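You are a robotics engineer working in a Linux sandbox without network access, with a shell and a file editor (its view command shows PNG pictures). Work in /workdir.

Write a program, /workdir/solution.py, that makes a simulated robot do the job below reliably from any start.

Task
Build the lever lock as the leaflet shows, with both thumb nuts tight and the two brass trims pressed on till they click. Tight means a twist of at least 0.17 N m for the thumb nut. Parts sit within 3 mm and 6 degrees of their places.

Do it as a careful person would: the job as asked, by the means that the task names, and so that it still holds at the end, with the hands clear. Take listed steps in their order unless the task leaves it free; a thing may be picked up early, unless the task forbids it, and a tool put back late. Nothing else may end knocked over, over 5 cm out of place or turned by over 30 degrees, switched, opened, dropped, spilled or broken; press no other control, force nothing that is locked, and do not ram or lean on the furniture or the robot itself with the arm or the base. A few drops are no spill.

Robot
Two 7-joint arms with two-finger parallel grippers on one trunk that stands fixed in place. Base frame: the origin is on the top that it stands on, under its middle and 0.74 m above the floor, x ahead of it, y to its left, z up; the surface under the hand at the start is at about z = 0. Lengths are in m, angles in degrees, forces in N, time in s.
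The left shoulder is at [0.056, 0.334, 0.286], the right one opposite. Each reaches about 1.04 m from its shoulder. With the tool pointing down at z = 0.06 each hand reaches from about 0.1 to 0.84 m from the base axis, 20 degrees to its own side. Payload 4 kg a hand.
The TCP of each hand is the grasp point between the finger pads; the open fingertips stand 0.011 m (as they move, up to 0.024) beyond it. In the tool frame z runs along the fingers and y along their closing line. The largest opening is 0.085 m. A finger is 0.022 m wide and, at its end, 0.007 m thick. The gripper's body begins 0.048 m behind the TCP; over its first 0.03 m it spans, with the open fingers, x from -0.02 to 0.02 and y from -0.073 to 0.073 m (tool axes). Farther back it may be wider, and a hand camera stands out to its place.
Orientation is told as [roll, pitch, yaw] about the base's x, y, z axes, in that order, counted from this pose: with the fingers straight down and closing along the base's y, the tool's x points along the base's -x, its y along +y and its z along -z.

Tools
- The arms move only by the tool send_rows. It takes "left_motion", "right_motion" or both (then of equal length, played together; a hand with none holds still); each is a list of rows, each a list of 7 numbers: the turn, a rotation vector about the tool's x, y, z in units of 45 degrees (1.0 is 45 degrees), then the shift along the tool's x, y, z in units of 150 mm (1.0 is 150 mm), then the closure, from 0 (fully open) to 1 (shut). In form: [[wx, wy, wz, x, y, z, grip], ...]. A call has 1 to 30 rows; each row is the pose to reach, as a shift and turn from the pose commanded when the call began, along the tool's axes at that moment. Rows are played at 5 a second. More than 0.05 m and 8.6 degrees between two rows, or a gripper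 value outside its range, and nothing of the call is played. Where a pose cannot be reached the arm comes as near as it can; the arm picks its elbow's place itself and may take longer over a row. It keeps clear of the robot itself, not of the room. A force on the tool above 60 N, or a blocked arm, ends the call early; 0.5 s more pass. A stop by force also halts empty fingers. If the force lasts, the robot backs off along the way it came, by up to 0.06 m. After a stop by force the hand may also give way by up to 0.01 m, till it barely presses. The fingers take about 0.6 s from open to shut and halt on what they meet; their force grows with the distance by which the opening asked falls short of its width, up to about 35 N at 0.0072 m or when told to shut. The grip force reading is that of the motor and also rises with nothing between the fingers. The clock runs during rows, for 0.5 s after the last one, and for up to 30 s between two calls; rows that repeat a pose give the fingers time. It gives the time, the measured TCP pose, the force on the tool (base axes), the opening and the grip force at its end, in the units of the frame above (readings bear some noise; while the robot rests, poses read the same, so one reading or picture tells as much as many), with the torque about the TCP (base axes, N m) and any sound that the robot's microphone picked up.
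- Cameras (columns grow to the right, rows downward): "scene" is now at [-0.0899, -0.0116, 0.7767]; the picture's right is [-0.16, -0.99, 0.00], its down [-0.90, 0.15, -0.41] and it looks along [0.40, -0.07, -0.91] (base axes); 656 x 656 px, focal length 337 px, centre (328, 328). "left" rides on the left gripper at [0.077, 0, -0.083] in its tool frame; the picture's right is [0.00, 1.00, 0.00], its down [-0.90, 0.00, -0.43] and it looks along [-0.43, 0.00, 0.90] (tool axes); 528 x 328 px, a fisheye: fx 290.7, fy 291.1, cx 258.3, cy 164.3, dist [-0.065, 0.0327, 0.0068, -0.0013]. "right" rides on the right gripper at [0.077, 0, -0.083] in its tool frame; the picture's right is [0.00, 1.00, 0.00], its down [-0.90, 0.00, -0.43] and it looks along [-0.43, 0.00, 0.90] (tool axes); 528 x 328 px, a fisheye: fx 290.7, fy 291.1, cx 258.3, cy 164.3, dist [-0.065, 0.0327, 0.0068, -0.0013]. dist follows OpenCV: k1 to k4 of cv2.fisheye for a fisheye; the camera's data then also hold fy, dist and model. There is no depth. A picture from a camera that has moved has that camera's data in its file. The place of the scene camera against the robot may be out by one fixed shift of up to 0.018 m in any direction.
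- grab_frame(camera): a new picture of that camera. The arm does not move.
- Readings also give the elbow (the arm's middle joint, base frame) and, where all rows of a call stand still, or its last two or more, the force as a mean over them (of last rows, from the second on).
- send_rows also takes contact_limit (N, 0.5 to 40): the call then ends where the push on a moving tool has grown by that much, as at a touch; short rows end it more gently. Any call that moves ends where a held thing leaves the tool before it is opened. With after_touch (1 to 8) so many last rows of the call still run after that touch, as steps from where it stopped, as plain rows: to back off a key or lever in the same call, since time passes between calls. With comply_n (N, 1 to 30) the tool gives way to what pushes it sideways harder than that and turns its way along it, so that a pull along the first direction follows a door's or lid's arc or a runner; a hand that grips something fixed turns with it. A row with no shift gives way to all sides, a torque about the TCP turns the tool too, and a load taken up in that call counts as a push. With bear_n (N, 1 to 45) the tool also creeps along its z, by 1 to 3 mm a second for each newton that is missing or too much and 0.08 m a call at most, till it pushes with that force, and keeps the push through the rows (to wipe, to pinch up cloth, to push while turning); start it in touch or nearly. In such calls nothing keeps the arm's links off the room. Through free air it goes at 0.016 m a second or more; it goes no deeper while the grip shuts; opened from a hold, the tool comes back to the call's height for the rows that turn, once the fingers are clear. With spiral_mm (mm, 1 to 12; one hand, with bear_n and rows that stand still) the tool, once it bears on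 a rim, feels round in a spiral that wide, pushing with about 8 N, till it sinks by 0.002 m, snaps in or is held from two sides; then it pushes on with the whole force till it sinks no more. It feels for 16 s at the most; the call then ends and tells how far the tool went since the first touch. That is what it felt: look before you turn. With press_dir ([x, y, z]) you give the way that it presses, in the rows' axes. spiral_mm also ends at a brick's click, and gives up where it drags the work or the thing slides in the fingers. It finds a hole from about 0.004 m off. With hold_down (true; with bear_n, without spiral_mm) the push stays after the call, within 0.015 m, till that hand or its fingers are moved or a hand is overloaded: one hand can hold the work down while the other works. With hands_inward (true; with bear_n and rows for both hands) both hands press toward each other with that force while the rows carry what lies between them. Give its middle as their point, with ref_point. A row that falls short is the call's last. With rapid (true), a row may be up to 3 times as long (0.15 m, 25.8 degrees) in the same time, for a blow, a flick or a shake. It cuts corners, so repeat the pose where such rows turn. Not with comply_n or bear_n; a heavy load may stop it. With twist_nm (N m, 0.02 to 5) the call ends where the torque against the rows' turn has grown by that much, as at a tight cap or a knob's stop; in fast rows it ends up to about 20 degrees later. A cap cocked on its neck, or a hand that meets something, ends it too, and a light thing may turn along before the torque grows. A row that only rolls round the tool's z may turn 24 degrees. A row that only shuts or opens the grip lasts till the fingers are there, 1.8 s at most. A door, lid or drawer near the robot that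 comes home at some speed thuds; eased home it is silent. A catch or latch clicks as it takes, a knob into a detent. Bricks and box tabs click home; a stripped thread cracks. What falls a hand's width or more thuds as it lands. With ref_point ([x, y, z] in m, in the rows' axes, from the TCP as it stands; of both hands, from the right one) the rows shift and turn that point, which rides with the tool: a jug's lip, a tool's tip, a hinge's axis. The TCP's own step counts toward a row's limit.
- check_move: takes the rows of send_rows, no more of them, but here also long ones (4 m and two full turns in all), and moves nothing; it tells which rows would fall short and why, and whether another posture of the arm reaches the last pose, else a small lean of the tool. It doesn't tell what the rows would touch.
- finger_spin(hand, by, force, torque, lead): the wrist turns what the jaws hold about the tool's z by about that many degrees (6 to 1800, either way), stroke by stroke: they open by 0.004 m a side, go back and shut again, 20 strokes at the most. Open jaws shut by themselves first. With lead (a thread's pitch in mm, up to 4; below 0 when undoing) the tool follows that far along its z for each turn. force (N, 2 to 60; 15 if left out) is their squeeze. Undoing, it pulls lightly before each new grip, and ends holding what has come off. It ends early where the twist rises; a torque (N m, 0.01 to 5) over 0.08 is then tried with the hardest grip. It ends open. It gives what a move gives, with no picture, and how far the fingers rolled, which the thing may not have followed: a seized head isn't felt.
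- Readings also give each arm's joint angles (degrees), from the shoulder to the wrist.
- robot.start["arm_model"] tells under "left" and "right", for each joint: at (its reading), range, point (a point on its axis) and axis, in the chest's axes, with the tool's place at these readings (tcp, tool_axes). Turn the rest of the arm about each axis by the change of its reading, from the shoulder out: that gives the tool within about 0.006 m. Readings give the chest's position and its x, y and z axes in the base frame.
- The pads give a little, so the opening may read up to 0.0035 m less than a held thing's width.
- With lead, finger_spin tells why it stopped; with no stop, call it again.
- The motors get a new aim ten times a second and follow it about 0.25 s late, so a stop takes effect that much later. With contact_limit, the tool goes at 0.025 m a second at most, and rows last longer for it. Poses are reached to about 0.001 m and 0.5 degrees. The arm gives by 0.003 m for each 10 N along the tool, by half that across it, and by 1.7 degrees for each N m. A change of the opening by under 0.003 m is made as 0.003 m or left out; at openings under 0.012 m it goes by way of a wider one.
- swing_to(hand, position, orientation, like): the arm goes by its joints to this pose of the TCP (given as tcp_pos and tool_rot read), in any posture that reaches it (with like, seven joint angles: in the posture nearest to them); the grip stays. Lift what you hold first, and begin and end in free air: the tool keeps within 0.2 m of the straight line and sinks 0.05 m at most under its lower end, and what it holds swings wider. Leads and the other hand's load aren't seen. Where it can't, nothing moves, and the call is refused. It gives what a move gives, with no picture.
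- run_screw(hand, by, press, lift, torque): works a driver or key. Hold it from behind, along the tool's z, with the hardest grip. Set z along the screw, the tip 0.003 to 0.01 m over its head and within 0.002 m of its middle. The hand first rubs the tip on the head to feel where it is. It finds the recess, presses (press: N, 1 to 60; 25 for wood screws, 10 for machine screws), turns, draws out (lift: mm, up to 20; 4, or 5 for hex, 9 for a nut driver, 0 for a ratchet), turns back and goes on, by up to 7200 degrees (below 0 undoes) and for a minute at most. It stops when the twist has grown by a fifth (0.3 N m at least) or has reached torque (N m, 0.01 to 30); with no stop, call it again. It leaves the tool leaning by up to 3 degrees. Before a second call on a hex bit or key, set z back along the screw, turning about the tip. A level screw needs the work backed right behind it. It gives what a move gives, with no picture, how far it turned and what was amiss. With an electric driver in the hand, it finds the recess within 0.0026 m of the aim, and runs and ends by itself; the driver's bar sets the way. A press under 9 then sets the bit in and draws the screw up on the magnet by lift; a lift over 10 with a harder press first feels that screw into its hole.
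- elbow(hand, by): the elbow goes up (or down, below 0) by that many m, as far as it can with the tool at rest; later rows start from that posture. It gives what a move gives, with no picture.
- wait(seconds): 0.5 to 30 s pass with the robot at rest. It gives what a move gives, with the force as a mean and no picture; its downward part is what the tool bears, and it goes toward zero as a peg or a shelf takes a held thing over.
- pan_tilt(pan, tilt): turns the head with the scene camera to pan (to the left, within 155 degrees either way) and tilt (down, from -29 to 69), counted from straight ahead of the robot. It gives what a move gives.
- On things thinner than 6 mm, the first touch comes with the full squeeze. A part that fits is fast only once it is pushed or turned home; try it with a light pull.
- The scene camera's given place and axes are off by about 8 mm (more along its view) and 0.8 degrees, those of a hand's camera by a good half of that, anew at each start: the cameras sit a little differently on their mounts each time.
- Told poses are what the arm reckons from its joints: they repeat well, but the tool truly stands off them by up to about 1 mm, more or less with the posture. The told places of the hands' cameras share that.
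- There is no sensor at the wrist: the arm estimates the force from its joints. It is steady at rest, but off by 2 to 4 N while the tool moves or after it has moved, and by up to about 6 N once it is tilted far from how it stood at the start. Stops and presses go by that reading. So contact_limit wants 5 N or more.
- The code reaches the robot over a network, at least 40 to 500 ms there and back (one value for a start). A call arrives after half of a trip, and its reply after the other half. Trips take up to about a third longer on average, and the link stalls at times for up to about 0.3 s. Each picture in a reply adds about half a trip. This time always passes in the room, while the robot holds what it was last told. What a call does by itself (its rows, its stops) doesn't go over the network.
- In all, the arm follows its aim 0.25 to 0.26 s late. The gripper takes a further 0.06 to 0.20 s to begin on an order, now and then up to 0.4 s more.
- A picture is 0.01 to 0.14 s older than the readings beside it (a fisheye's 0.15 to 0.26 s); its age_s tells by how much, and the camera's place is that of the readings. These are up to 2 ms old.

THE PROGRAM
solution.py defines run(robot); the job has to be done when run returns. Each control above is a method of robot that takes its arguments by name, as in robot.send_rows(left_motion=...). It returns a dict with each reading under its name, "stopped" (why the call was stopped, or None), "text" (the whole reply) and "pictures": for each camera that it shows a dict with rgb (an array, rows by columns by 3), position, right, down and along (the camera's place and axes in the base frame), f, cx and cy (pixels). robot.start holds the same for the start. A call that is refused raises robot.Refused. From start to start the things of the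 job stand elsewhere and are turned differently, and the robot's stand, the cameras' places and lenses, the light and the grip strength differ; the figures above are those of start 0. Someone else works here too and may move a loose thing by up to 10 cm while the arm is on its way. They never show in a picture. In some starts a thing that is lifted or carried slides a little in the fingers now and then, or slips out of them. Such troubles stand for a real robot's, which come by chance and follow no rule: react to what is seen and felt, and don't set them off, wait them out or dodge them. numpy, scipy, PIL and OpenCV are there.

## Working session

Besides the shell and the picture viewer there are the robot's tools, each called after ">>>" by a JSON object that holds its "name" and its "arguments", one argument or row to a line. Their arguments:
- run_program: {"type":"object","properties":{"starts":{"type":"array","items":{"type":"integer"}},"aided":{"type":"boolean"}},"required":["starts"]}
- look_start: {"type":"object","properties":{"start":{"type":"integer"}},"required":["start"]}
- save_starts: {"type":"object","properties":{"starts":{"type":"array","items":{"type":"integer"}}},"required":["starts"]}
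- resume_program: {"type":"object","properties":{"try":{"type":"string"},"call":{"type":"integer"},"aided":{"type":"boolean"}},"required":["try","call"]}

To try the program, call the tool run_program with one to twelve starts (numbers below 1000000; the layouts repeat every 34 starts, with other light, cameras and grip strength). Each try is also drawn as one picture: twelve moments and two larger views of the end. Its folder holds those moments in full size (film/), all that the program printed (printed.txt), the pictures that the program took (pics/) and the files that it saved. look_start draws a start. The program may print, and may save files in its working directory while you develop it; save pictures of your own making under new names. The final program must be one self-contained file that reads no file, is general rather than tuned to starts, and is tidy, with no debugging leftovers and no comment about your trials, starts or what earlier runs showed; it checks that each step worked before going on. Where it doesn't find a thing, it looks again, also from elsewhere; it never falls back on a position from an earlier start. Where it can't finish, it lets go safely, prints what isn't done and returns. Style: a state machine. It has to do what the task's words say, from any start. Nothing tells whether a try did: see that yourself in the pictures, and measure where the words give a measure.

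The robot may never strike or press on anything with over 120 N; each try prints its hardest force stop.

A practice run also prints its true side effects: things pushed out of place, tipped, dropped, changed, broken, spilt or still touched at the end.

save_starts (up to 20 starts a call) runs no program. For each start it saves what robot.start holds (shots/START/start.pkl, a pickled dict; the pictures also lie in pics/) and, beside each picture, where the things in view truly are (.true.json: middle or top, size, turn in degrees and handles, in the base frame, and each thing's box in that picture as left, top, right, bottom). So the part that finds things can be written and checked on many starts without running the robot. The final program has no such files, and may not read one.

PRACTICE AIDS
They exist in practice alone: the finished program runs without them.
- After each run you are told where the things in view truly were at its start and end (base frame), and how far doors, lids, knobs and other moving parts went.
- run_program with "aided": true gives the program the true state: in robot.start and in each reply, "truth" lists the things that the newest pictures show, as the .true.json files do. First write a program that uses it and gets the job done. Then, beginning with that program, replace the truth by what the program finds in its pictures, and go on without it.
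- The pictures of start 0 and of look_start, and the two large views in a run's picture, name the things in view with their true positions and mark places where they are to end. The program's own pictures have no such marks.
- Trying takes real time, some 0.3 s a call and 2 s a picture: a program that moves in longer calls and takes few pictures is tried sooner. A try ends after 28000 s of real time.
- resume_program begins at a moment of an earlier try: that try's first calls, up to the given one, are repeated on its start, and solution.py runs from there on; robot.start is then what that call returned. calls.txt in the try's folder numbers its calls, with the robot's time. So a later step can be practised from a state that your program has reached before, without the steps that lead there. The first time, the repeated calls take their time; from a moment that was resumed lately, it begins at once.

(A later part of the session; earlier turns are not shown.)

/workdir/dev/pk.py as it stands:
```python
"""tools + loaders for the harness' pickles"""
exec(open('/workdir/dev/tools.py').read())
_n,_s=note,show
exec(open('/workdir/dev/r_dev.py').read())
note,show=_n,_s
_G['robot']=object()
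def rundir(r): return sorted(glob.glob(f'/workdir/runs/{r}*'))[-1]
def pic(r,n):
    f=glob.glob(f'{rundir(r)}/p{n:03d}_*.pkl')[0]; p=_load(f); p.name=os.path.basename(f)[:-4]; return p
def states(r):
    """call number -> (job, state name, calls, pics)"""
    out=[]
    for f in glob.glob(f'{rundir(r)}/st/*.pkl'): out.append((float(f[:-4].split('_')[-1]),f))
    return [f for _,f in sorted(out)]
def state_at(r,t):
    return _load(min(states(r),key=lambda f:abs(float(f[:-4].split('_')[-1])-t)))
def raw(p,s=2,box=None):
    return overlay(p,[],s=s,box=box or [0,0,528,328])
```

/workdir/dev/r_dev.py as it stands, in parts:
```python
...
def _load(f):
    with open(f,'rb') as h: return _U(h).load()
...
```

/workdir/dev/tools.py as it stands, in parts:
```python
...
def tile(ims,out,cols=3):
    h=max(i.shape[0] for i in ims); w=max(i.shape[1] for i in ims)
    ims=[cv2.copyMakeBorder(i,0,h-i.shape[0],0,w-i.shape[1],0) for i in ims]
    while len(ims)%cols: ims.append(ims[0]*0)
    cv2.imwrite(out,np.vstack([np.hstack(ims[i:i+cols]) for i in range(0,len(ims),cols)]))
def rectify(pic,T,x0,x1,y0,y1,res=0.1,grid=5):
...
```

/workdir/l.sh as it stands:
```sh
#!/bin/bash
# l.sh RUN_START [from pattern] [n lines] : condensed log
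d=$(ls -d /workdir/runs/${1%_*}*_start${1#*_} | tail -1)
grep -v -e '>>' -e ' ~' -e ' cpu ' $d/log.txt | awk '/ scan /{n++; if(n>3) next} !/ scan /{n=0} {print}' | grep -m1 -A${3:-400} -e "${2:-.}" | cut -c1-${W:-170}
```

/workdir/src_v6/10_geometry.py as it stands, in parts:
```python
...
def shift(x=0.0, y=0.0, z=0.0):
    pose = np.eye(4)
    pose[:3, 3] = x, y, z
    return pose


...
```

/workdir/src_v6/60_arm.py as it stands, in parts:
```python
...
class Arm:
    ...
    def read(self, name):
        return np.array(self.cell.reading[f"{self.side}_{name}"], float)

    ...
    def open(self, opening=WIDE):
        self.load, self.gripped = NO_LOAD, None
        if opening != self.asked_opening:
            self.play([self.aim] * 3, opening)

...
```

```bash
cd /workdir && cat > dev/v_last.py <<'E'
exec(open('/workdir/dev/pk.py').read())
ims=[]
for r in sys.argv[1:]:
    fs=sorted(glob.glob(f'{rundir(r)}/p*_examine.pkl')); job=_load(states(r)[-1])[0]
    for f in fs[-2:]:
        p=_load(f); p.name=r[-3:]+' '+os.path.basename(f)[:4]
        ims.append(rectify(p,job.bench.case@shift(z=32),-95,95,-70,70,res=0.42,grid=0))
tile(ims,'v/m.png',4)
E
python dev/v_last.py 030_start306 030_start308 030_start310 030_start314 030_start315 030_start319
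```

```text
(no output)
```

View /workdir/v/m.png

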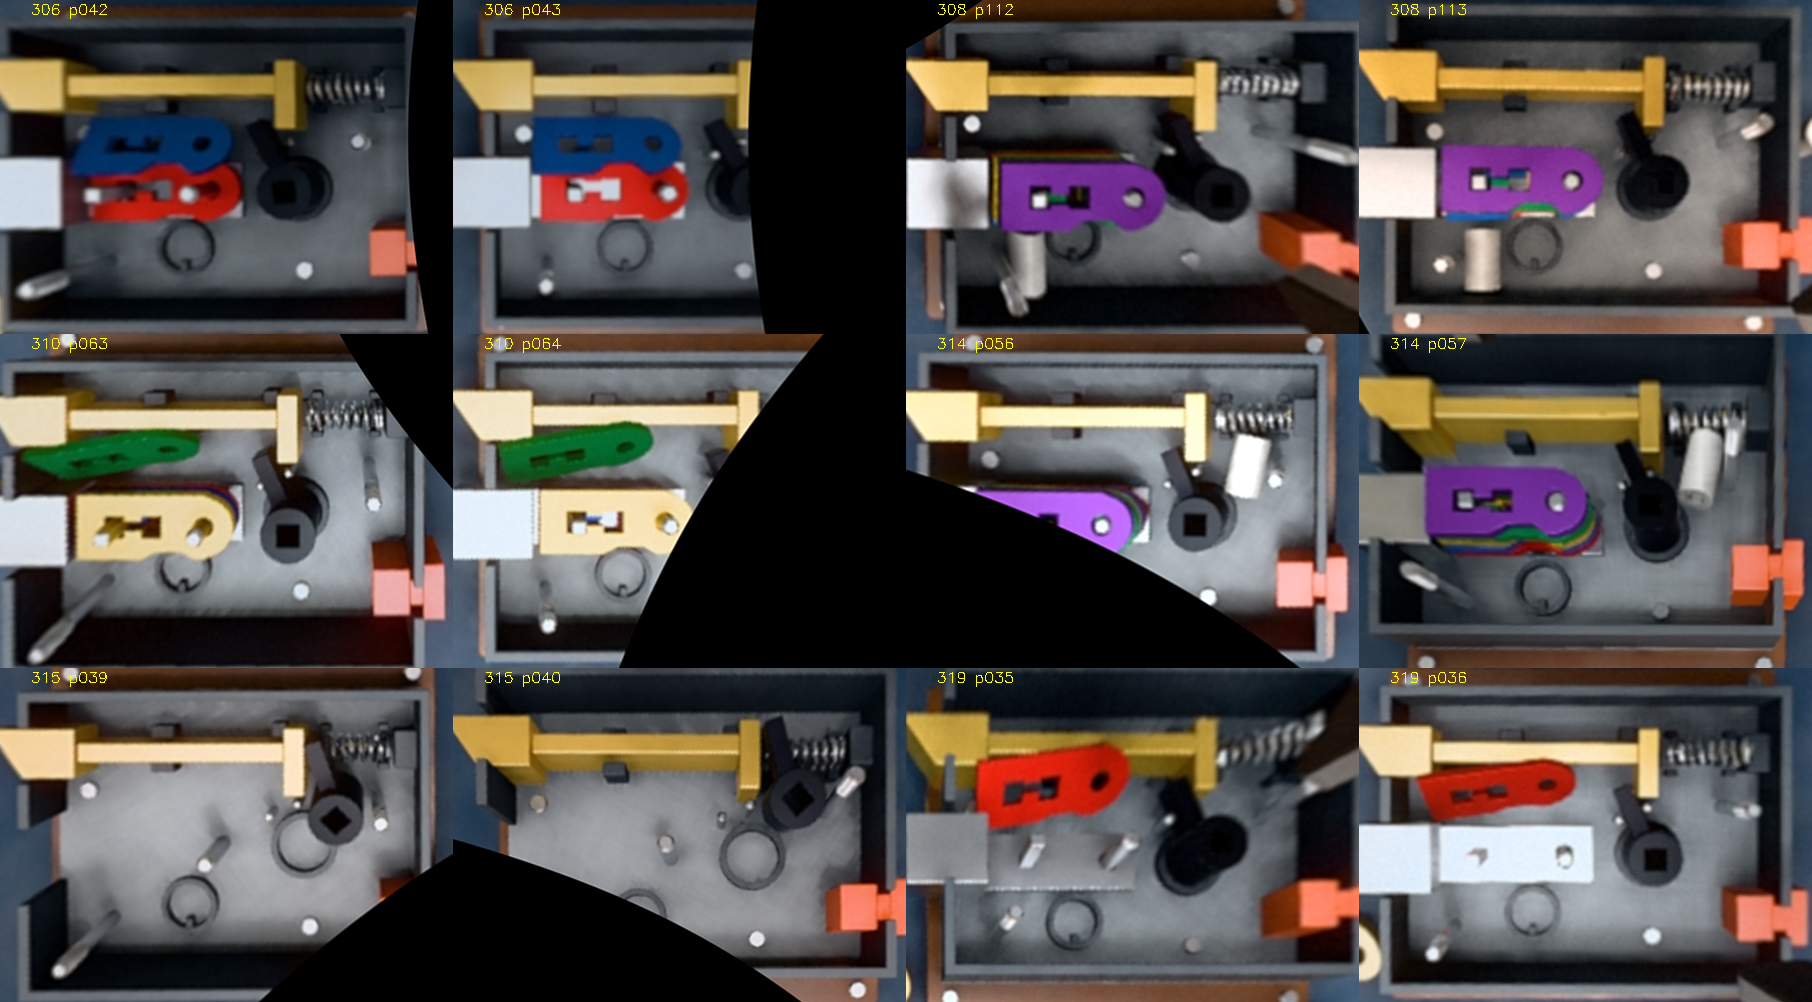

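```bash
cd /workdir && W=200 ./l.sh 030_319 "plan spring" 42 | grep -v " held \["; python - <<'E'
import glob,re
for r in sorted(glob.glob('runs/02[1-9]_*')+glob.glob('runs/030_*')):
    try: L=[l for l in open(r+'/log.txt').read().split('\n')]
    except: continue
    inj=False; t0=0; kind=''
    for i,l in enumerate(L):
        if ' plan ' in l: kind=' '.join(l.split(' plan ')[1].split(' ')[:2]); inj=False
        if ' closed ' in l: t0=int(l.split()[1][:-1])
        if 'INJECT' in l: inj=True
        if 'TROUBLE' in l and 'slipped' in l and not inj:
            ex=next((m for m in L[i:i+30] if 'examined' in m),'')
            v=re.findall(r'\[(.*?)\]',ex)
            print(r[5:],kind,l.split()[3],'| landed z',v and v[0].split()[2],'from place',v and v[-1])
E
```

```text
10 57s plan spring left 10.32 True 0.00 0.00 0.99 6.08 12.80 0.00
13 90s close look 0.78 [-1.75 1.75 -0.00] [0.00 0.00 -3.87] 0
16 96s down [-0.21 0.09 -0.10] 16.80 16.80
17 97s closed 13.20 12.80 [-0.70 -0.30 -0.80]
29 112s align 0.65 [-0.04 -0.62 0.50] held 0.93 [0.24 -0.06 0.27] [-0.00 0.39 0.29]
32 117s insert [0.04 0.47 8.10] [1.00 1.00 0.00]
34 118s align 0.67 [-0.24 -0.57 0.68] held 0.75 [-0.12 0.12 0.33] [0.00 -0.35 -0.33]
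36 123s insert [-0.14 0.39 0.29] [-0.20 1.20 4.80]
42 129s sits 1.38 [0.15 0.20 -0.09] [-0.01 -0.05 -1.33]
42 129s plan latch bolt left 4.56 False 20.00 20.00 2.16 1.70 8.00 0.00
46 158s close look 0.86 [0.23 -0.24 0.00] [0.00 -0.00 0.26] 0
49 164s down [0.34 -0.14 -0.13] 18.00 17.90
50 166s closed 8.10 8.00 [-0.30 1.40 -1.10]
51 167s high carry
58 188s insert [0.37 -0.16 -0.10] [-0.10 0.90 -2.90]
62 192s plan latch bolt right 4.10 True 0.00 0.00 1.15 1.65 8.00 0.00
68 212s close look 0.81 [-0.55 -0.35 0.00] [-0.00 -0.00 0.12] 0
71 218s down [0.17 -0.23 -0.47] 18.00 17.60
72 220s closed 8.10 8.00 [0.90 -0.30 1.40]
86 234s align 0.65 [-0.11 -0.60 1.08] held 0.83 [-0.10 0.13 0.45] [-0.02 -0.79 -0.19]
88 240s insert [-0.00 0.06 -1.71] [0.30 0.30 0.60]
94 247s sits 1.70 [-0.15 -0.26 -0.40] [-0.06 -0.25 -0.20]
94 247s plan snib left 10.73 False 52.00 52.00 5.19 4.34 28.00 0.00
97 277s close look 0.54 [0.91 1.99 -0.00] [0.00 -0.00 0.35] 0
100 283s down [0.18 -0.37 0.08] 32.50 32.50
101 285s closed 28.00 28.00 [1.50 0.10 -0.20]
103 288s INJECT snib high [-148.04 -113.05 54.90]
105 291s TROUBLE carry it slipped out of the left hand
113 302s identify [0.78 0.85]
113 302s examined 0.85 [81.07 237.59 9.92] [0.78 0.10 -0.11] 0.00 [238.35 156.06]
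113 302s plan snib left 10.71 False 52.00 52.00 5.18 4.34 28.00 0.00
118 342s close look 0.60 [0.14 0.92 -0.00] [0.00 0.00 -0.17] 1
121 348s down [-0.28 0.48 -0.19] 32.50 32.80
122 349s closed 28.00 28.00 [0.30 -0.30 1.50]
131 360s insert [0.28 0.00 0.12] [0.40 1.30 2.00]
144 376s identify [0.50 0.56]
144 376s examined 0.56 [34.01 159.04 9.72] [0.58 -0.44 -0.28] 0.48 [194.16 179.29]
144 376s plan snib right 1.51 True 0.48 0.00 1.33 0.18 28.00 0.00
150 392s close look 0.79 [-0.33 -0.81 -0.01] [0.00 -0.01 0.60] 2
153 398s down [0.00 -0.12 -0.12] 38.00 37.50
021_start6 green lever grasp | landed z [] from place []
021_start6 thumb nut carry | landed z [] from place []
022_start2 thumb nut carry | landed z [] from place []
024_start104 follower right carry | landed z [] from place []
026_start136 dead bolt carry | landed z [] from place []
026_start136 clear plate carry | landed z [] from place []
026_start143 follower left carry | landed z [] from place []
026_start143 key barrel carry | landed z [] from place []
027_start188 spring right carry | landed z 28.69 from place 74.49 88.78
027_start188 purple lever carry | landed z 17.52 from place 142.43 6.03
027_start188 oval trim carry | landed z 3.81 from place 121.99 8.38
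027_start189 yellow lever carry | landed z 2.11 from place 174.67 51.31
027_start191 dead bolt carry | landed z 12.22 from place 162.76 122.83
027_start194 thumb nut carry | landed z 4.83 from place 146.36 6.69
028_start215 sleeve right carry | landed z 12.35 from place 250.60 73.28
028_start231 key barrel grasp | landed z 11.16 from place 101.14 35.19
028_start234 round trim carry | landed z 4.16 from place 197.71 1.91
028_start237 snib right carry | landed z 10.42 from place 209.33 148.43
029_start278 key right carry | landed z 10.32 from place 245.62 161.81
029_start279 follower left carry | landed z 11.32 from place 289.93 85.21
029_start284 thumb nut carry | landed z 10.64 from place 344.45 157.19
029_start284 thumb nut carry | landed z 11.74 from place 191.35 90.16
029_start285 clear plate carry | landed z 8.40 from place 271.03 0.46
029_start285 round trim carry | landed z 4.01 from place 355.17 7.50
029_start295 round trim carry | landed z 4.06 from place 177.41 7.29
030_start306 latch bolt carry | landed z 9.31 from place 165.57 124.43
030_start310 red lever grasp | landed z 1.76 from place 111.00 180.00
030_start314 dead bolt grasp | landed z 12.43 from place 236.92 7.10
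```

```bash
cd /workdir; ls; wc -l src/*.py
```

```text
build.sh
dev
l.sh
m.py
mont.py
pics
runs
shots
show.py
solution.py
src
src_v1
src_v2
src_v3
src_v4
src_v5
src_v6
start0
v
   298 src/10_geometry.py
   103 src/20_shapes.py
   190 src/25_parts.py
   318 src/30_pictures.py
   483 src/40_finding.py
   299 src/50_limb.py
   239 src/60_arm.py
    63 src/65_views.py
   293 src/70_planning.py
   508 src/80_job.py
  2794 total
```

```bash
cd /workdir; cat src/80_job.py
```

```text
# ----------------------------------------------------------------------------------------------
# The job: a state machine in which each state is a method that gives the next one
# ----------------------------------------------------------------------------------------------

class Job:
    # How far round the place where a part was lost each search goes, and from what height.
    SEARCHES = (130, 190), (200, 160), (np.inf, 240), (90, 130), (np.inf, 170), (np.inf, 200)

    def __init__(self, robot):
        self.cell = Cell(robot)
        self.lookout = Lookout(self.cell)
        self.bench = self.planner = self.plan = self.part = self.lost = self.goal = self.held = None
        self.entry, self.gauged, self.placed, self.pressed = 0.0, 0.0, False, False
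        self.tries, self.poked, self.flaws = collections.Counter(), [], []

    def run(self, state):
        while state:
            try:
                state = state()
            except (Trouble, ArithmeticError, LookupError, RuntimeError, ValueError, cv2.error) as trouble:
                print(f"{self.kind.name}: {trouble}")
                state = self.note_slip if isinstance(trouble, Slipped) else self.recover
            except Stuck as reason:
                print(f"{self.kind.name}: {reason}")
                state = self.pass_over if self.placed else self.give_up

    @property
    def arm(self):
        return self.plan.arm

    @property
    def step(self):
        return STEPS[min(len(self.bench.fitted), len(STEPS) - 1) if self.bench else 0]

    @property
    def kind(self):
        return self.step[0]

    def seat(self, case):
        """The pose in which the next part is let go."""
        return case @ shift(z=self.kind.drop) @ self.step[1]

    def count(self, what, limit):
        self.tries[what] += 1
        if self.tries[what] > limit:
            raise Stuck(f"too many tries to {what}")
        return self.tries[what]

    # Looking round

    def find_case(self):
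        turn_of_head = (None, 0, 40, -40)[self.count("find the case", 4) - 1]
        reply = self.cell.reading
        if turn_of_head is not None:
            self.cell.call("pan_tilt", pan=turn_of_head, tilt=60)
            reply = self.cell.call("grab_frame", camera="scene")
        limbs = [arm.limb for arm in self.cell.arms]
        for _, guess in case_guesses(Picture(reply["pictures"]["scene"], "scene"))[:3]:
            self.cell.room = Room(level(guess), limbs)
            picture, _ = self.lookout.look(apply(level(guess), grid((-90, 0, 90), (-80, 0, 80), 30)), 160, sight=300)
            case, worth = see_case(picture, level(guess), 30)
            note("case", case[:3, 3], yaw_of(case), worth)
            if worth > 0.45:
                self.cell.room = Room(level(case), limbs)
                self.bench = Bench(level(case), self.cell.room)
                self.planner = Planner(self.bench)
                self.bench.observe(picture)
                return self.survey
        return self.find_case

    def scan(self, spots, height, kinds):
        """Looks at the spots until all parts of these kinds have been seen for sure."""
        while len(spots) > 2 and set(kinds) & set(self.bench.missing()):
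            try:
                picture, shown = self.lookout.look(spots, height, sight=1.9 * height)
            except NoWay:
                return
            self.bench.observe(picture)
            note("scan", len(spots), shown.sum(), [kind.name for kind in self.bench.missing()])
            if not shown.any():
                return
            spots = spots[~shown]

    def survey(self):
        self.scan(self.bench.spots(), 240, self.bench.wanted)
        return self.choose

    def seek(self):
        """Looks for the next part round the place where it was lost and all over the bench, in turn."""
        attempt = self.count("find it", len(self.SEARCHES))
        spots, (radius, height) = self.bench.spots(), self.SEARCHES[attempt - 1]
        if attempt > 1:
            self.bench.strayed = self.kind
        if self.lost is not None:
            self.scan(spots[length((spots - self.lost)[:, :2]) < radius], height, [self.kind])
        elif radius == np.inf:
            self.scan(spots, height, [self.kind])
        return self.seek if len(self.bench.of_kind(self.kind)) < self.bench.wanted.count(self.kind) else self.choose

    def lose(self, point):
        self.lost, self.tries["find it"] = point, 0

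    def doubt(self, pose):
        """Notes that the part may lie anyhow near this pose."""
        self.bench.replace(self.part, Part(self.kind, pose, Bench.DOUBTFUL + 0.01, strayed=True))
        self.bench.strayed = self.kind
        self.lose(apply(pose, self.kind.middle))
        return self.choose

    def miss(self, pictures):
        """Forgets the part, which is not where it was thought to be, and looks for it elsewhere in these pictures."""
        self.bench.refute(self.part)
        for picture in pictures:
            self.bench.observe(picture)
        return self.seek

    def examine(self):
        """Looks from two sides at a part that has strayed, to learn how it lies."""
        self.count("make out how it lies", 24)
        part, (kind, place), pictures = self.part, self.step, []
        spots = np.r_[part.points[::len(part.points) // 24 + 1], part.middle + grid((-25, 0, 25), (-25, 0, 25), 5)]
        with contextlib.suppress(NoWay):
            for _ in range(2):
                eyes = [picture.eye for picture in pictures]
                pictures.append(self.lookout.look(spots, 130, eyes, 290, self.bench.things(part))[0])
        if not pictures:
            return self.miss(pictures)
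        near = length((part.middle - apply(self.bench.case @ place, kind.middle))[:2]) < 30
        if kind not in FELT and near and self.settle(self.bench.sits(pictures, kind, place)):
            return self.accept
        found = self.bench.identify(pictures, part)
        note("examined", found.worth, found.middle, found.middle - part.middle, kind.tilt(found.pose), self.astray(found))
        for picture in pictures: show(picture, [(kind.shape, found.pose)])
        if found.worth < (0.54 if kind is FOLLOWER else 0.45):
            return self.miss(pictures)
        found.worth, found.views = max(found.worth, Bench.SURE + 0.01), pictures
        self.bench.replace(part, found)
        self.part, self.lost = found, found.middle
        if kind not in FELT and np.all(self.astray(found) < (2.2, 4.5)) and self.settle(place):
            return self.accept
        self.placed &= np.all(self.astray(found) < (6, 15))
        self.bench.observe(pictures[-1], found)
        return self.choose

    def astray(self, part):
        """By what distance and angle the part is off its place in the lock."""
        place, middle = self.bench.case @ self.step[1], shift(*part.kind.middle)
        return min((apart(part.pose @ twin @ middle, place @ middle) for twin in part.kind.twins), key=lambda off: off[1])

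    # Taking a part

    def choose(self):
        if len(self.bench.fitted) == len(STEPS):
            return self.finish
        parts = self.bench.of_kind(self.kind)
        parts = [part for part in parts if part.strayed][:1] or parts
        if not parts:
            return self.seek
        self.part = parts[0]
        if self.part.strayed and not self.part.views:
            return self.examine
        willing = [arm for arm in self.cell.arms if self.tries[arm.side] <= self.tries[self.cell.other(arm).side] + 1]
        goal = self.seat(self.bench.case)
        plan = self.planner.plan(willing, parts, goal) or (len(willing) < 2 and self.planner.plan(self.cell.arms, parts, goal))
        if not plan:
            self.count("find a way to take it", 3)
            return self.doubt(self.part.pose)
        self.plan, self.part = plan, plan.part
        note("plan", self.kind.name, self.arm.side, plan.cost, plan.final, 180 - tilt_of(plan.take.tool), 180 - tilt_of(plan.put.tool), plan.take.cost, plan.put.cost, plan.width, self.kind.tilt(plan.put.pose))
        return self.approach

    def hover(self, tool, distance, least):
        """The pose this far back from the given one, raised till the fingers can open, and how far they can: `least` or more."""
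        pose = backed(tool, distance)
        headroom = Relief(pose[:3, 3], self.bench.things()).headroom(apply(pose, hand_points(WIDE, 50, 15)), 6)
        pose = shift(z=max(0, 6 - headroom)) @ pose
        clear = (opening for opening in (WIDE, 65, 45) if self.cell.room.clearance(apply(pose, hand_points(opening))) > 5)
        return pose, max(least, next(clear, least))

    def approach(self):
        """Goes over the part and looks whether it still lies as it did."""
        self.count("get at it", 16)
        arm, part, take = self.arm, self.part, self.plan.take
        hover, opening = self.hover(take.tool, 45, take.opening)
        if opening < arm.asked_opening:
            arm.open(opening)
        self.cell.travel(arm, [raised(hover), hover, take.tool])
        arm.move(hover, opening, step=25, rest=1)
        picture, known = arm.look(), len(part.views) > 1 or part.strayed
        if self.bench.share_shown(picture, part) < 0.35:
            note("hidden", self.bench.share_shown(picture, part))
            return self.grasp if part.views else self.doubt(part.pose)
        now = self.bench.confirm(picture, part) if known else self.bench.measure(picture, part)
        note("close look", now.worth, (inverse(part.pose) @ now.pose)[:3, 3], rotation_vector(inverse(part.pose) @ now.pose), len(part.views))
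        if part.strayed: show(picture, [(part.kind.shape, now.pose)])
        if now.worth < 0.27:
            self.lose(part.middle)
            return self.miss([picture])
        if known:
            self.plan = self.plan._replace(take=take._replace(tool=now.pose @ inverse(part.pose) @ take.tool))
            part.pose = now.pose
            return self.grasp
        if now.worth < 0.46:
            return self.doubt(now.pose)
        part.pose, part.worth, part.eye, part.views = now.pose, max(now.worth, Bench.SURE + 0.01), now.eye, now.views
        self.bench.observe(picture, part)
        again = self.planner.stand(self.plan, part.pose)
        if again and again.cost < take.cost + 1 and np.all(apart(again.tool, take.tool) < (15, 25)):
            self.plan = self.plan._replace(take=again)
            return self.grasp
        state = self.choose()
        if state == self.approach and self.part is part and self.arm is arm:
            if np.all(apart(self.plan.take.tool, take.tool) < (15, 25)):
                return self.grasp
        return state

    def grasp(self):
        arm, take, width = self.arm, self.plan.take, self.plan.width
        arm.move(self.hover(take.tool, 30, take.opening)[0], take.opening, step=15, rest=2)
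        fingers = apply(take.tool, hand_points(take.opening))
        depth = -Relief(take.tool[:3, 3], self.bench.things()).headroom(fingers, 12)
        arm.move(backed(take.tool, min(max(depth, 0) + 8, length((arm.aim - take.tool)[:3, 3]))), step=6)
        arm.feel(take.tool, step=2)
        off = (inverse(arm.tool) @ take.tool)[:3, 3]
        note("down", off, take.opening, arm.opening)
        blocked = arm.tool[2, 3] - take.tool[2, 3] > 2.5 or length(off) > 4
        if blocked or not arm.close_on(width):
            note("closed", arm.opening, width)
            if arm.opening < 2:
                self.bench.refute(self.part)
            arm.open(take.opening)
            self.doubt(self.part.pose)
            raise Trouble("the fingers met something beside it" if blocked else "the fingers did not close on it")
        note("closed", arm.opening, width, arm.read("ft_force"))
        self.plan = self.plan._replace(held=shift(off[0], 0, off[2]) @ self.plan.held)
        arm.load, arm.gripped, self.placed = load_of(self.kind, self.plan.held), arm.opening, False
        closed = arm.aim
        if self.kind in FELT and self.plan.final and self.astray(self.part)[0] < 9:
            if self.kind is KEY:
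                return self.release
            if arm.move(shift(z=10) @ closed, step=2, contact_limit=12):
                arm.move(closed)
                self.goal = level(closed @ self.plan.held, self.seat(self.bench.case)[2, 3])
                return self.screw
        arm.move(shift(z=20) @ closed, step=5)
        return self.gauge if self.kind is KNOB and self.plan.final else self.carry

    def gauge(self):
        """Measures how the knob's square spindle is turned, over the bench against several backgrounds."""
        arm, held, base = self.arm, self.plan.held, shift(z=20) @ self.plan.take.tool
        points, things = np.r_[apply(held, KNOB.shape.points), hand_points(self.plan.width)], self.bench.things(self.part)
        base = shift(z=max(0, 10 - Relief(base[:3, 3], things).headroom(apply(base, points), 45))) @ base
        if length((base - arm.aim)[:2, 3]) > 10:
            self.cell.bring(arm, [base], points, things)
        self.tries["gauge"] += 1
        self.gauged, pictures = arm.opening, []
        for z, yaw in (0, 0), (15, 0), (15, 30), (15, -30), (40, -60), (40, 0), (40, 60):
            tool = about(base, yaw) @ shift(z=z) @ base
            if not yaw or self.cell.passes(arm, tool):
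                arm.move(tool, step=15)
                if self.rolled():
                    return self.gauge
                pictures.append(arm.look())
        heads = [inverse(picture.tool) @ fit([picture], KNOB_HEAD, picture.tool @ held, [1, 1, 1, 0.5, 0.5, 0]) for picture in pictures]
        held = held @ turn(z=see_spindle(pictures, np.median(heads, 0)))
        note("gauge", yaw_of(inverse(self.plan.held) @ held), np.array([see_spindle(pictures[k::2], np.median(heads, 0)) for k in (0, 1)]))
        self.plan = self.plan._replace(held=held)
        put = self.planner.stand(self.plan, self.seat(self.bench.case), seat=True)
        if not put:
            return self.set_down
        self.plan = self.plan._replace(put=put)
        return self.carry

    def rolled(self):
        """Whether the knob's faceted head has rolled between the pads since it was gauged, as their opening tells."""
        return self.kind is KNOB and abs(self.arm.opening - self.gauged) > 0.25 and self.tries["gauge"] < 5

    # Putting it in its place

    def carry(self):
        arm, put = self.arm, self.plan.put
        points = np.r_[apply(put.pose, self.kind.shape.points), apply(put.tool, hand_points(self.plan.width))]
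        self.entry = max(4, -Relief(put.pose[:3, 3], self.bench.things(self.part)).headroom(points, 3))
        self.goal, self.held = put.pose, self.plan.held
        above = shift(z=self.entry + 6) @ put.pose @ inverse(self.plan.held)
        turns = strokes(put.pose, put.tool) if self.plan.final and self.kind is NUT else []
        self.cell.bring(arm, [above, put.tool, *turns], apply(inverse(put.tool), points), self.bench.things(self.part))
        arm.move(above, step=6)
        self.tries["insert"] = 0
        return self.align if self.plan.final else self.insert

    def align(self):
        """Measures the case and the held part in one picture, so that the camera's own errors cancel."""
        if self.rolled():
            return self.gauge
        arm, plan = self.arm, self.plan
        picture = arm.look()
        held, worth = see_held(picture, self.kind, self.held, 0.05 if self.tries["insert"] else 0.25)
        case, borne_out = see_case(picture, self.bench.case, 0, [(self.kind.shape, arm.tool @ held)], self.bench.assembly())
        grip = shift(z=tip_depth(arm.opening) - 5); change = inverse(grip) @ held @ inverse(self.held) @ grip
        note("align", borne_out, (inverse(self.bench.case) @ case)[:3, 3], "held", worth, change[:3, 3], rotation_vector(change))
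        show(picture, [(self.bench.assembly(), case), (self.kind.shape, arm.tool @ held)])
        if borne_out < 0.25 or np.any(apart(case, self.bench.case) > (4, 2)):
            case = self.bench.case
        self.plan = plan._replace(held=held)
        if np.any(apart(inverse(held), inverse(self.held)) > (2.5, 4)):
            self.held = held
            self.count("follow its slides", 8)
            put = self.planner.stand(self.plan, self.seat(self.bench.case), seat=True)
            note("slid", put and put.cost)
            if not put:
                return self.set_down
            self.plan = self.plan._replace(put=put)
            arm.load = load_of(self.kind, held)
            if np.any(apart(put.tool, plan.put.tool) > (15, 20)):
                return self.carry
        twin = inverse(self.seat(self.bench.case)) @ self.plan.put.pose
        self.goal = level(self.seat(case), self.seat(case)[2, 3]) @ twin
        return self.insert

    def insert(self):
        """Lowers the part by feel. Where it does not go in, it is measured anew, and then tried a little to each side."""
        arm, failures = self.arm, self.tries["insert"]
        aside = ((0, 0), (0, 0), (1.2, 0), (-1.2, 0), (0, 1), (0, -1), (2.4, 0), (-2.4, 0), (3.6, 0), (-3.6, 0))
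        self.goal = shift(*apply(turn(z=yaw_of(arm.aim @ DOWN)), [*aside[failures], 0])) @ self.goal
        target = self.goal @ inverse(self.plan.held)
        above = shift(z=self.entry + 2) @ target
        arm.move(above, step=4)
        self.cell.sounds.discard("snap")
        arm.feel(shift(z=-2) @ target)
        note("insert", (inverse(self.bench.case) @ arm.tool - inverse(self.bench.case) @ target)[:3, 3], arm.read("ft_force"))
        if not self.plan.final:
            return self.release
        gap = arm.tool[2, 3] - target[2, 3]
        if gap > self.kind.slack:
            self.tries["insert"] += 1
            arm.move(shift(z=4) @ above, step=4)
            if self.tries["insert"] == (4 if self.kind is COVER else len(aside)):
                raise Trouble("it does not go into its place")
            if arm.opening > arm.gripped + 0.3 and self.kind is not KNOB:
                raise Trouble("it has tipped between the pads")
            return self.gauge if self.kind is KNOB and self.tries["insert"] == 4 and self.tries["gauge"] < 3 else self.align
        if self.kind is NUT and gap < 3:
            arm.move(shift(z=4) @ above, step=4)
            self.plan = self.plan._replace(held=self.plan.held @ NUT.turned(x=180))
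            raise Trouble("it slides down its stud, so it is upside down")
        return self.screw if self.kind is NUT else self.release

    def screw(self):
        """Runs the nut down in strokes round its stud, until the fingers slip on it under a firm twist."""
        arm, seated = self.arm, self.goal @ inverse(self.plan.held)
        height, half = arm.tool[2, 3] - seated[2, 3], STROKE / 2

        def sweep(start, end, z):
            return [about(self.goal, yaw) @ shift(z=z) @ seated for yaw in np.linspace(start, end, 13)]

        arm.play(sweep(0, -half, height - 1.5))
        arm.load, arm.gripped = NO_LOAD, None
        idle, firm = [0.0], 0
        while firm < 3 and height > -3:
            back, onward = sweep(-half, half, max(height, 0)), sweep(half, -half, max(height, 0) - 0.3)
            arm.play([arm.aim, *back, back[-1], *onward], [self.plan.put.opening] * 14 + [0] * 14)
            if not arm.holds(self.plan.width):
                break
            height -= STROKE / 360 * PITCH
            firm += arm.twist - np.median(idle) > TIGHT and height < 3
            idle += [arm.twist] * bool(height > 3)
            note("~stroke", height, arm.twist, yaw_of(arm.tool @ inverse(arm.aim)), arm.read("wrist_torque")[2], arm.read("ft_force"), arm.opening)
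        if firm < 3:
            arm.open(self.plan.put.opening)
            self.doubt(shift(z=max(height, 0)) @ self.goal)
            raise Trouble("it did not run down tight")
        note("tight", height)
        return self.release

    def release(self):
        arm, part, put = self.arm, self.part, self.plan.put
        arm.play([arm.tool if self.kind.drop else arm.aim])
        arm.open(put.opening)
        self.placed, self.pressed = self.plan.final, self.kind in TRIMS and "snap" in self.cell.sounds
        part.pose, part.eye, part.views = put.pose, put.pose[:3, 3] + 300 * UP, []
        if not self.plan.final and self.kind.tilt(put.pose) > 12:
            self.planner.tumbled.append(-put.pose[2, :3])
            arm.move(shift(*15 * way_out(arm.aim)[:2]) @ arm.aim, step=3)
        hover, opening = self.hover(arm.aim, 45, put.opening)
        arm.move(backed(arm.aim, 15), step=4)
        arm.move(hover, step=12)
        if self.plan.final:
            part.pose = shift(z=-self.kind.drop) @ put.pose
            arm.open(opening)
            return self.inspect
        self.count("take it anew", 8)
        return self.doubt(put.pose) if part.strayed else self.choose

    def inspect(self):
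        """Looks whether the part sits in its place. A nut that came tight, a trim that clicked and a key that went down do."""
        kind, place = self.step
        if self.settle(place if kind in FELT or self.pressed else self.bench.sits([self.arm.look()], kind, place)):
            return self.accept
        self.count("get it to sit right", 4)
        return self.doubt(self.part.pose)

    def settle(self, place):
        """Notes where in the case the part sits; tells whether it does."""
        self.goal = place
        return place is not None

    def accept(self):
        self.part.pose = self.bench.case @ self.goal
        return self.press if self.kind in TRIMS and not self.pressed else self.note_done

    def press(self):
        """Pushes the trim with the fingertips, harder and harder, until it clicks."""
        pokes = self.planner.pokes([self.arm, self.cell.other(self.arm)], Part(self.kind, shift(z=-0.5) @ self.bench.case @ self.goal))
        arm, tool = next((poke for poke in pokes if all(apart(poke[1], old)[1] > 55 for old in self.poked[-3:])), pokes[0])
        above = shift(z=12) @ tool
        self.cell.travel(arm, [raised(above), tool])
        arm.move(above, POKE, step=15, rest=1)
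        arm.feel(shift(z=-4) @ tool)
        self.cell.sounds.discard("snap")
        self.poked.append(tool)
        touch = arm.aim
        while "snap" not in self.cell.sounds and length(arm.read("ft_force")) < 53 and touch[2, 3] - arm.aim[2, 3] < 32:
            note("~push", touch[2, 3] - arm.aim[2, 3], arm.read("ft_force"), (arm.tool - tool)[:3, 3], arm.opening)
            if arm.move(shift(z=-3 if length(arm.read("ft_force")) < 44 else -1.2) @ arm.aim, step=1, rest=1):
                break
        note("press", self.cell.sounds, arm.read("ft_force"), (arm.tool - tool)[:3, 3], 180 - tilt_of(tool))
        arm.move(above, step=5)
        arm.rise()
        if "snap" not in self.cell.sounds:
            if len(self.poked) < 8:
                return self.press
            self.flaws.append(f"the {self.kind.name} did not click")
        return self.note_done

    def note_done(self):
        self.bench.fitted.append((self.kind, self.goal))
        self.bench.replace(self.part)
        self.bench.strayed, self.lost, self.placed, self.pressed = None, None, False, False
        self.bench.add([])
        for notes in self.tries, self.poked, self.planner.failed, self.planner.tumbled:
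            notes.clear()
        return self.choose

    # Troubles, and the end

    def note_slip(self):
        pose = self.arm.tool @ self.plan.held
        fall = Relief(pose[:3, 3], self.bench.things(self.part)).headroom(apply(pose, self.kind.shape.points))
        self.doubt(shift(z=-max(fall, 0)) @ pose)
        self.count("hold it", 8)
        self.back_off()
        return self.choose

    def back_off(self):
        self.arm.move(backed(self.arm.tool, 20), step=5)
        self.arm.rise()

    def recover(self):
        self.count("get over troubles", 10)
        if self.plan is None:
            return self.choose if self.bench else self.find_case
        self.tries[self.arm.side] += 1
        self.planner.failed.append((self.plan.put if self.arm.gripped else self.plan.take).tool)
        if self.arm.gripped:
            return self.set_down
        self.back_off()
        if self.tries["get over troubles"] > 1:
            self.cell.stand_back(self.bench.case[:3, 3] + 200 * UP)
        return self.choose

    def set_down(self):
        plan = self.planner.way_down(self.plan)
        if not plan:
            raise Stuck("there is no place to set it down")
        self.plan, self.part.strayed = plan, True
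        return self.carry

    def pass_over(self):
        """Goes on with the next step when a part that was let go at its place cannot be seen there or set right."""
        self.flaws.append(f"the {self.kind.name} may not sit right")
        self.goal = self.step[1]
        return self.note_done

    def give_up(self):
        for arm in self.cell.arms:
            with contextlib.suppress(Trouble):
                if arm.gripped:
                    arm.feel(shift(z=-arm.aim[2, 3]) @ arm.aim, step=3)
                    arm.open(arm.opening + 6)
            with contextlib.suppress(Trouble):
                arm.rise()
        left = STEPS[len(self.bench.fitted):] if self.bench else STEPS
        print("Not done:", ", ".join(kind.name for kind, _ in left))

    def finish(self):
        for arm in self.cell.arms:
            arm.rise()
        if "pop" in self.cell.sounds:
            self.flaws.append("a trim was heard to come off")
        print("Not done: " + ", ".join(self.flaws) if self.flaws else "The lock is built.")


def run(robot):
    job = Job(robot)
    job.run(job.find_case)
```

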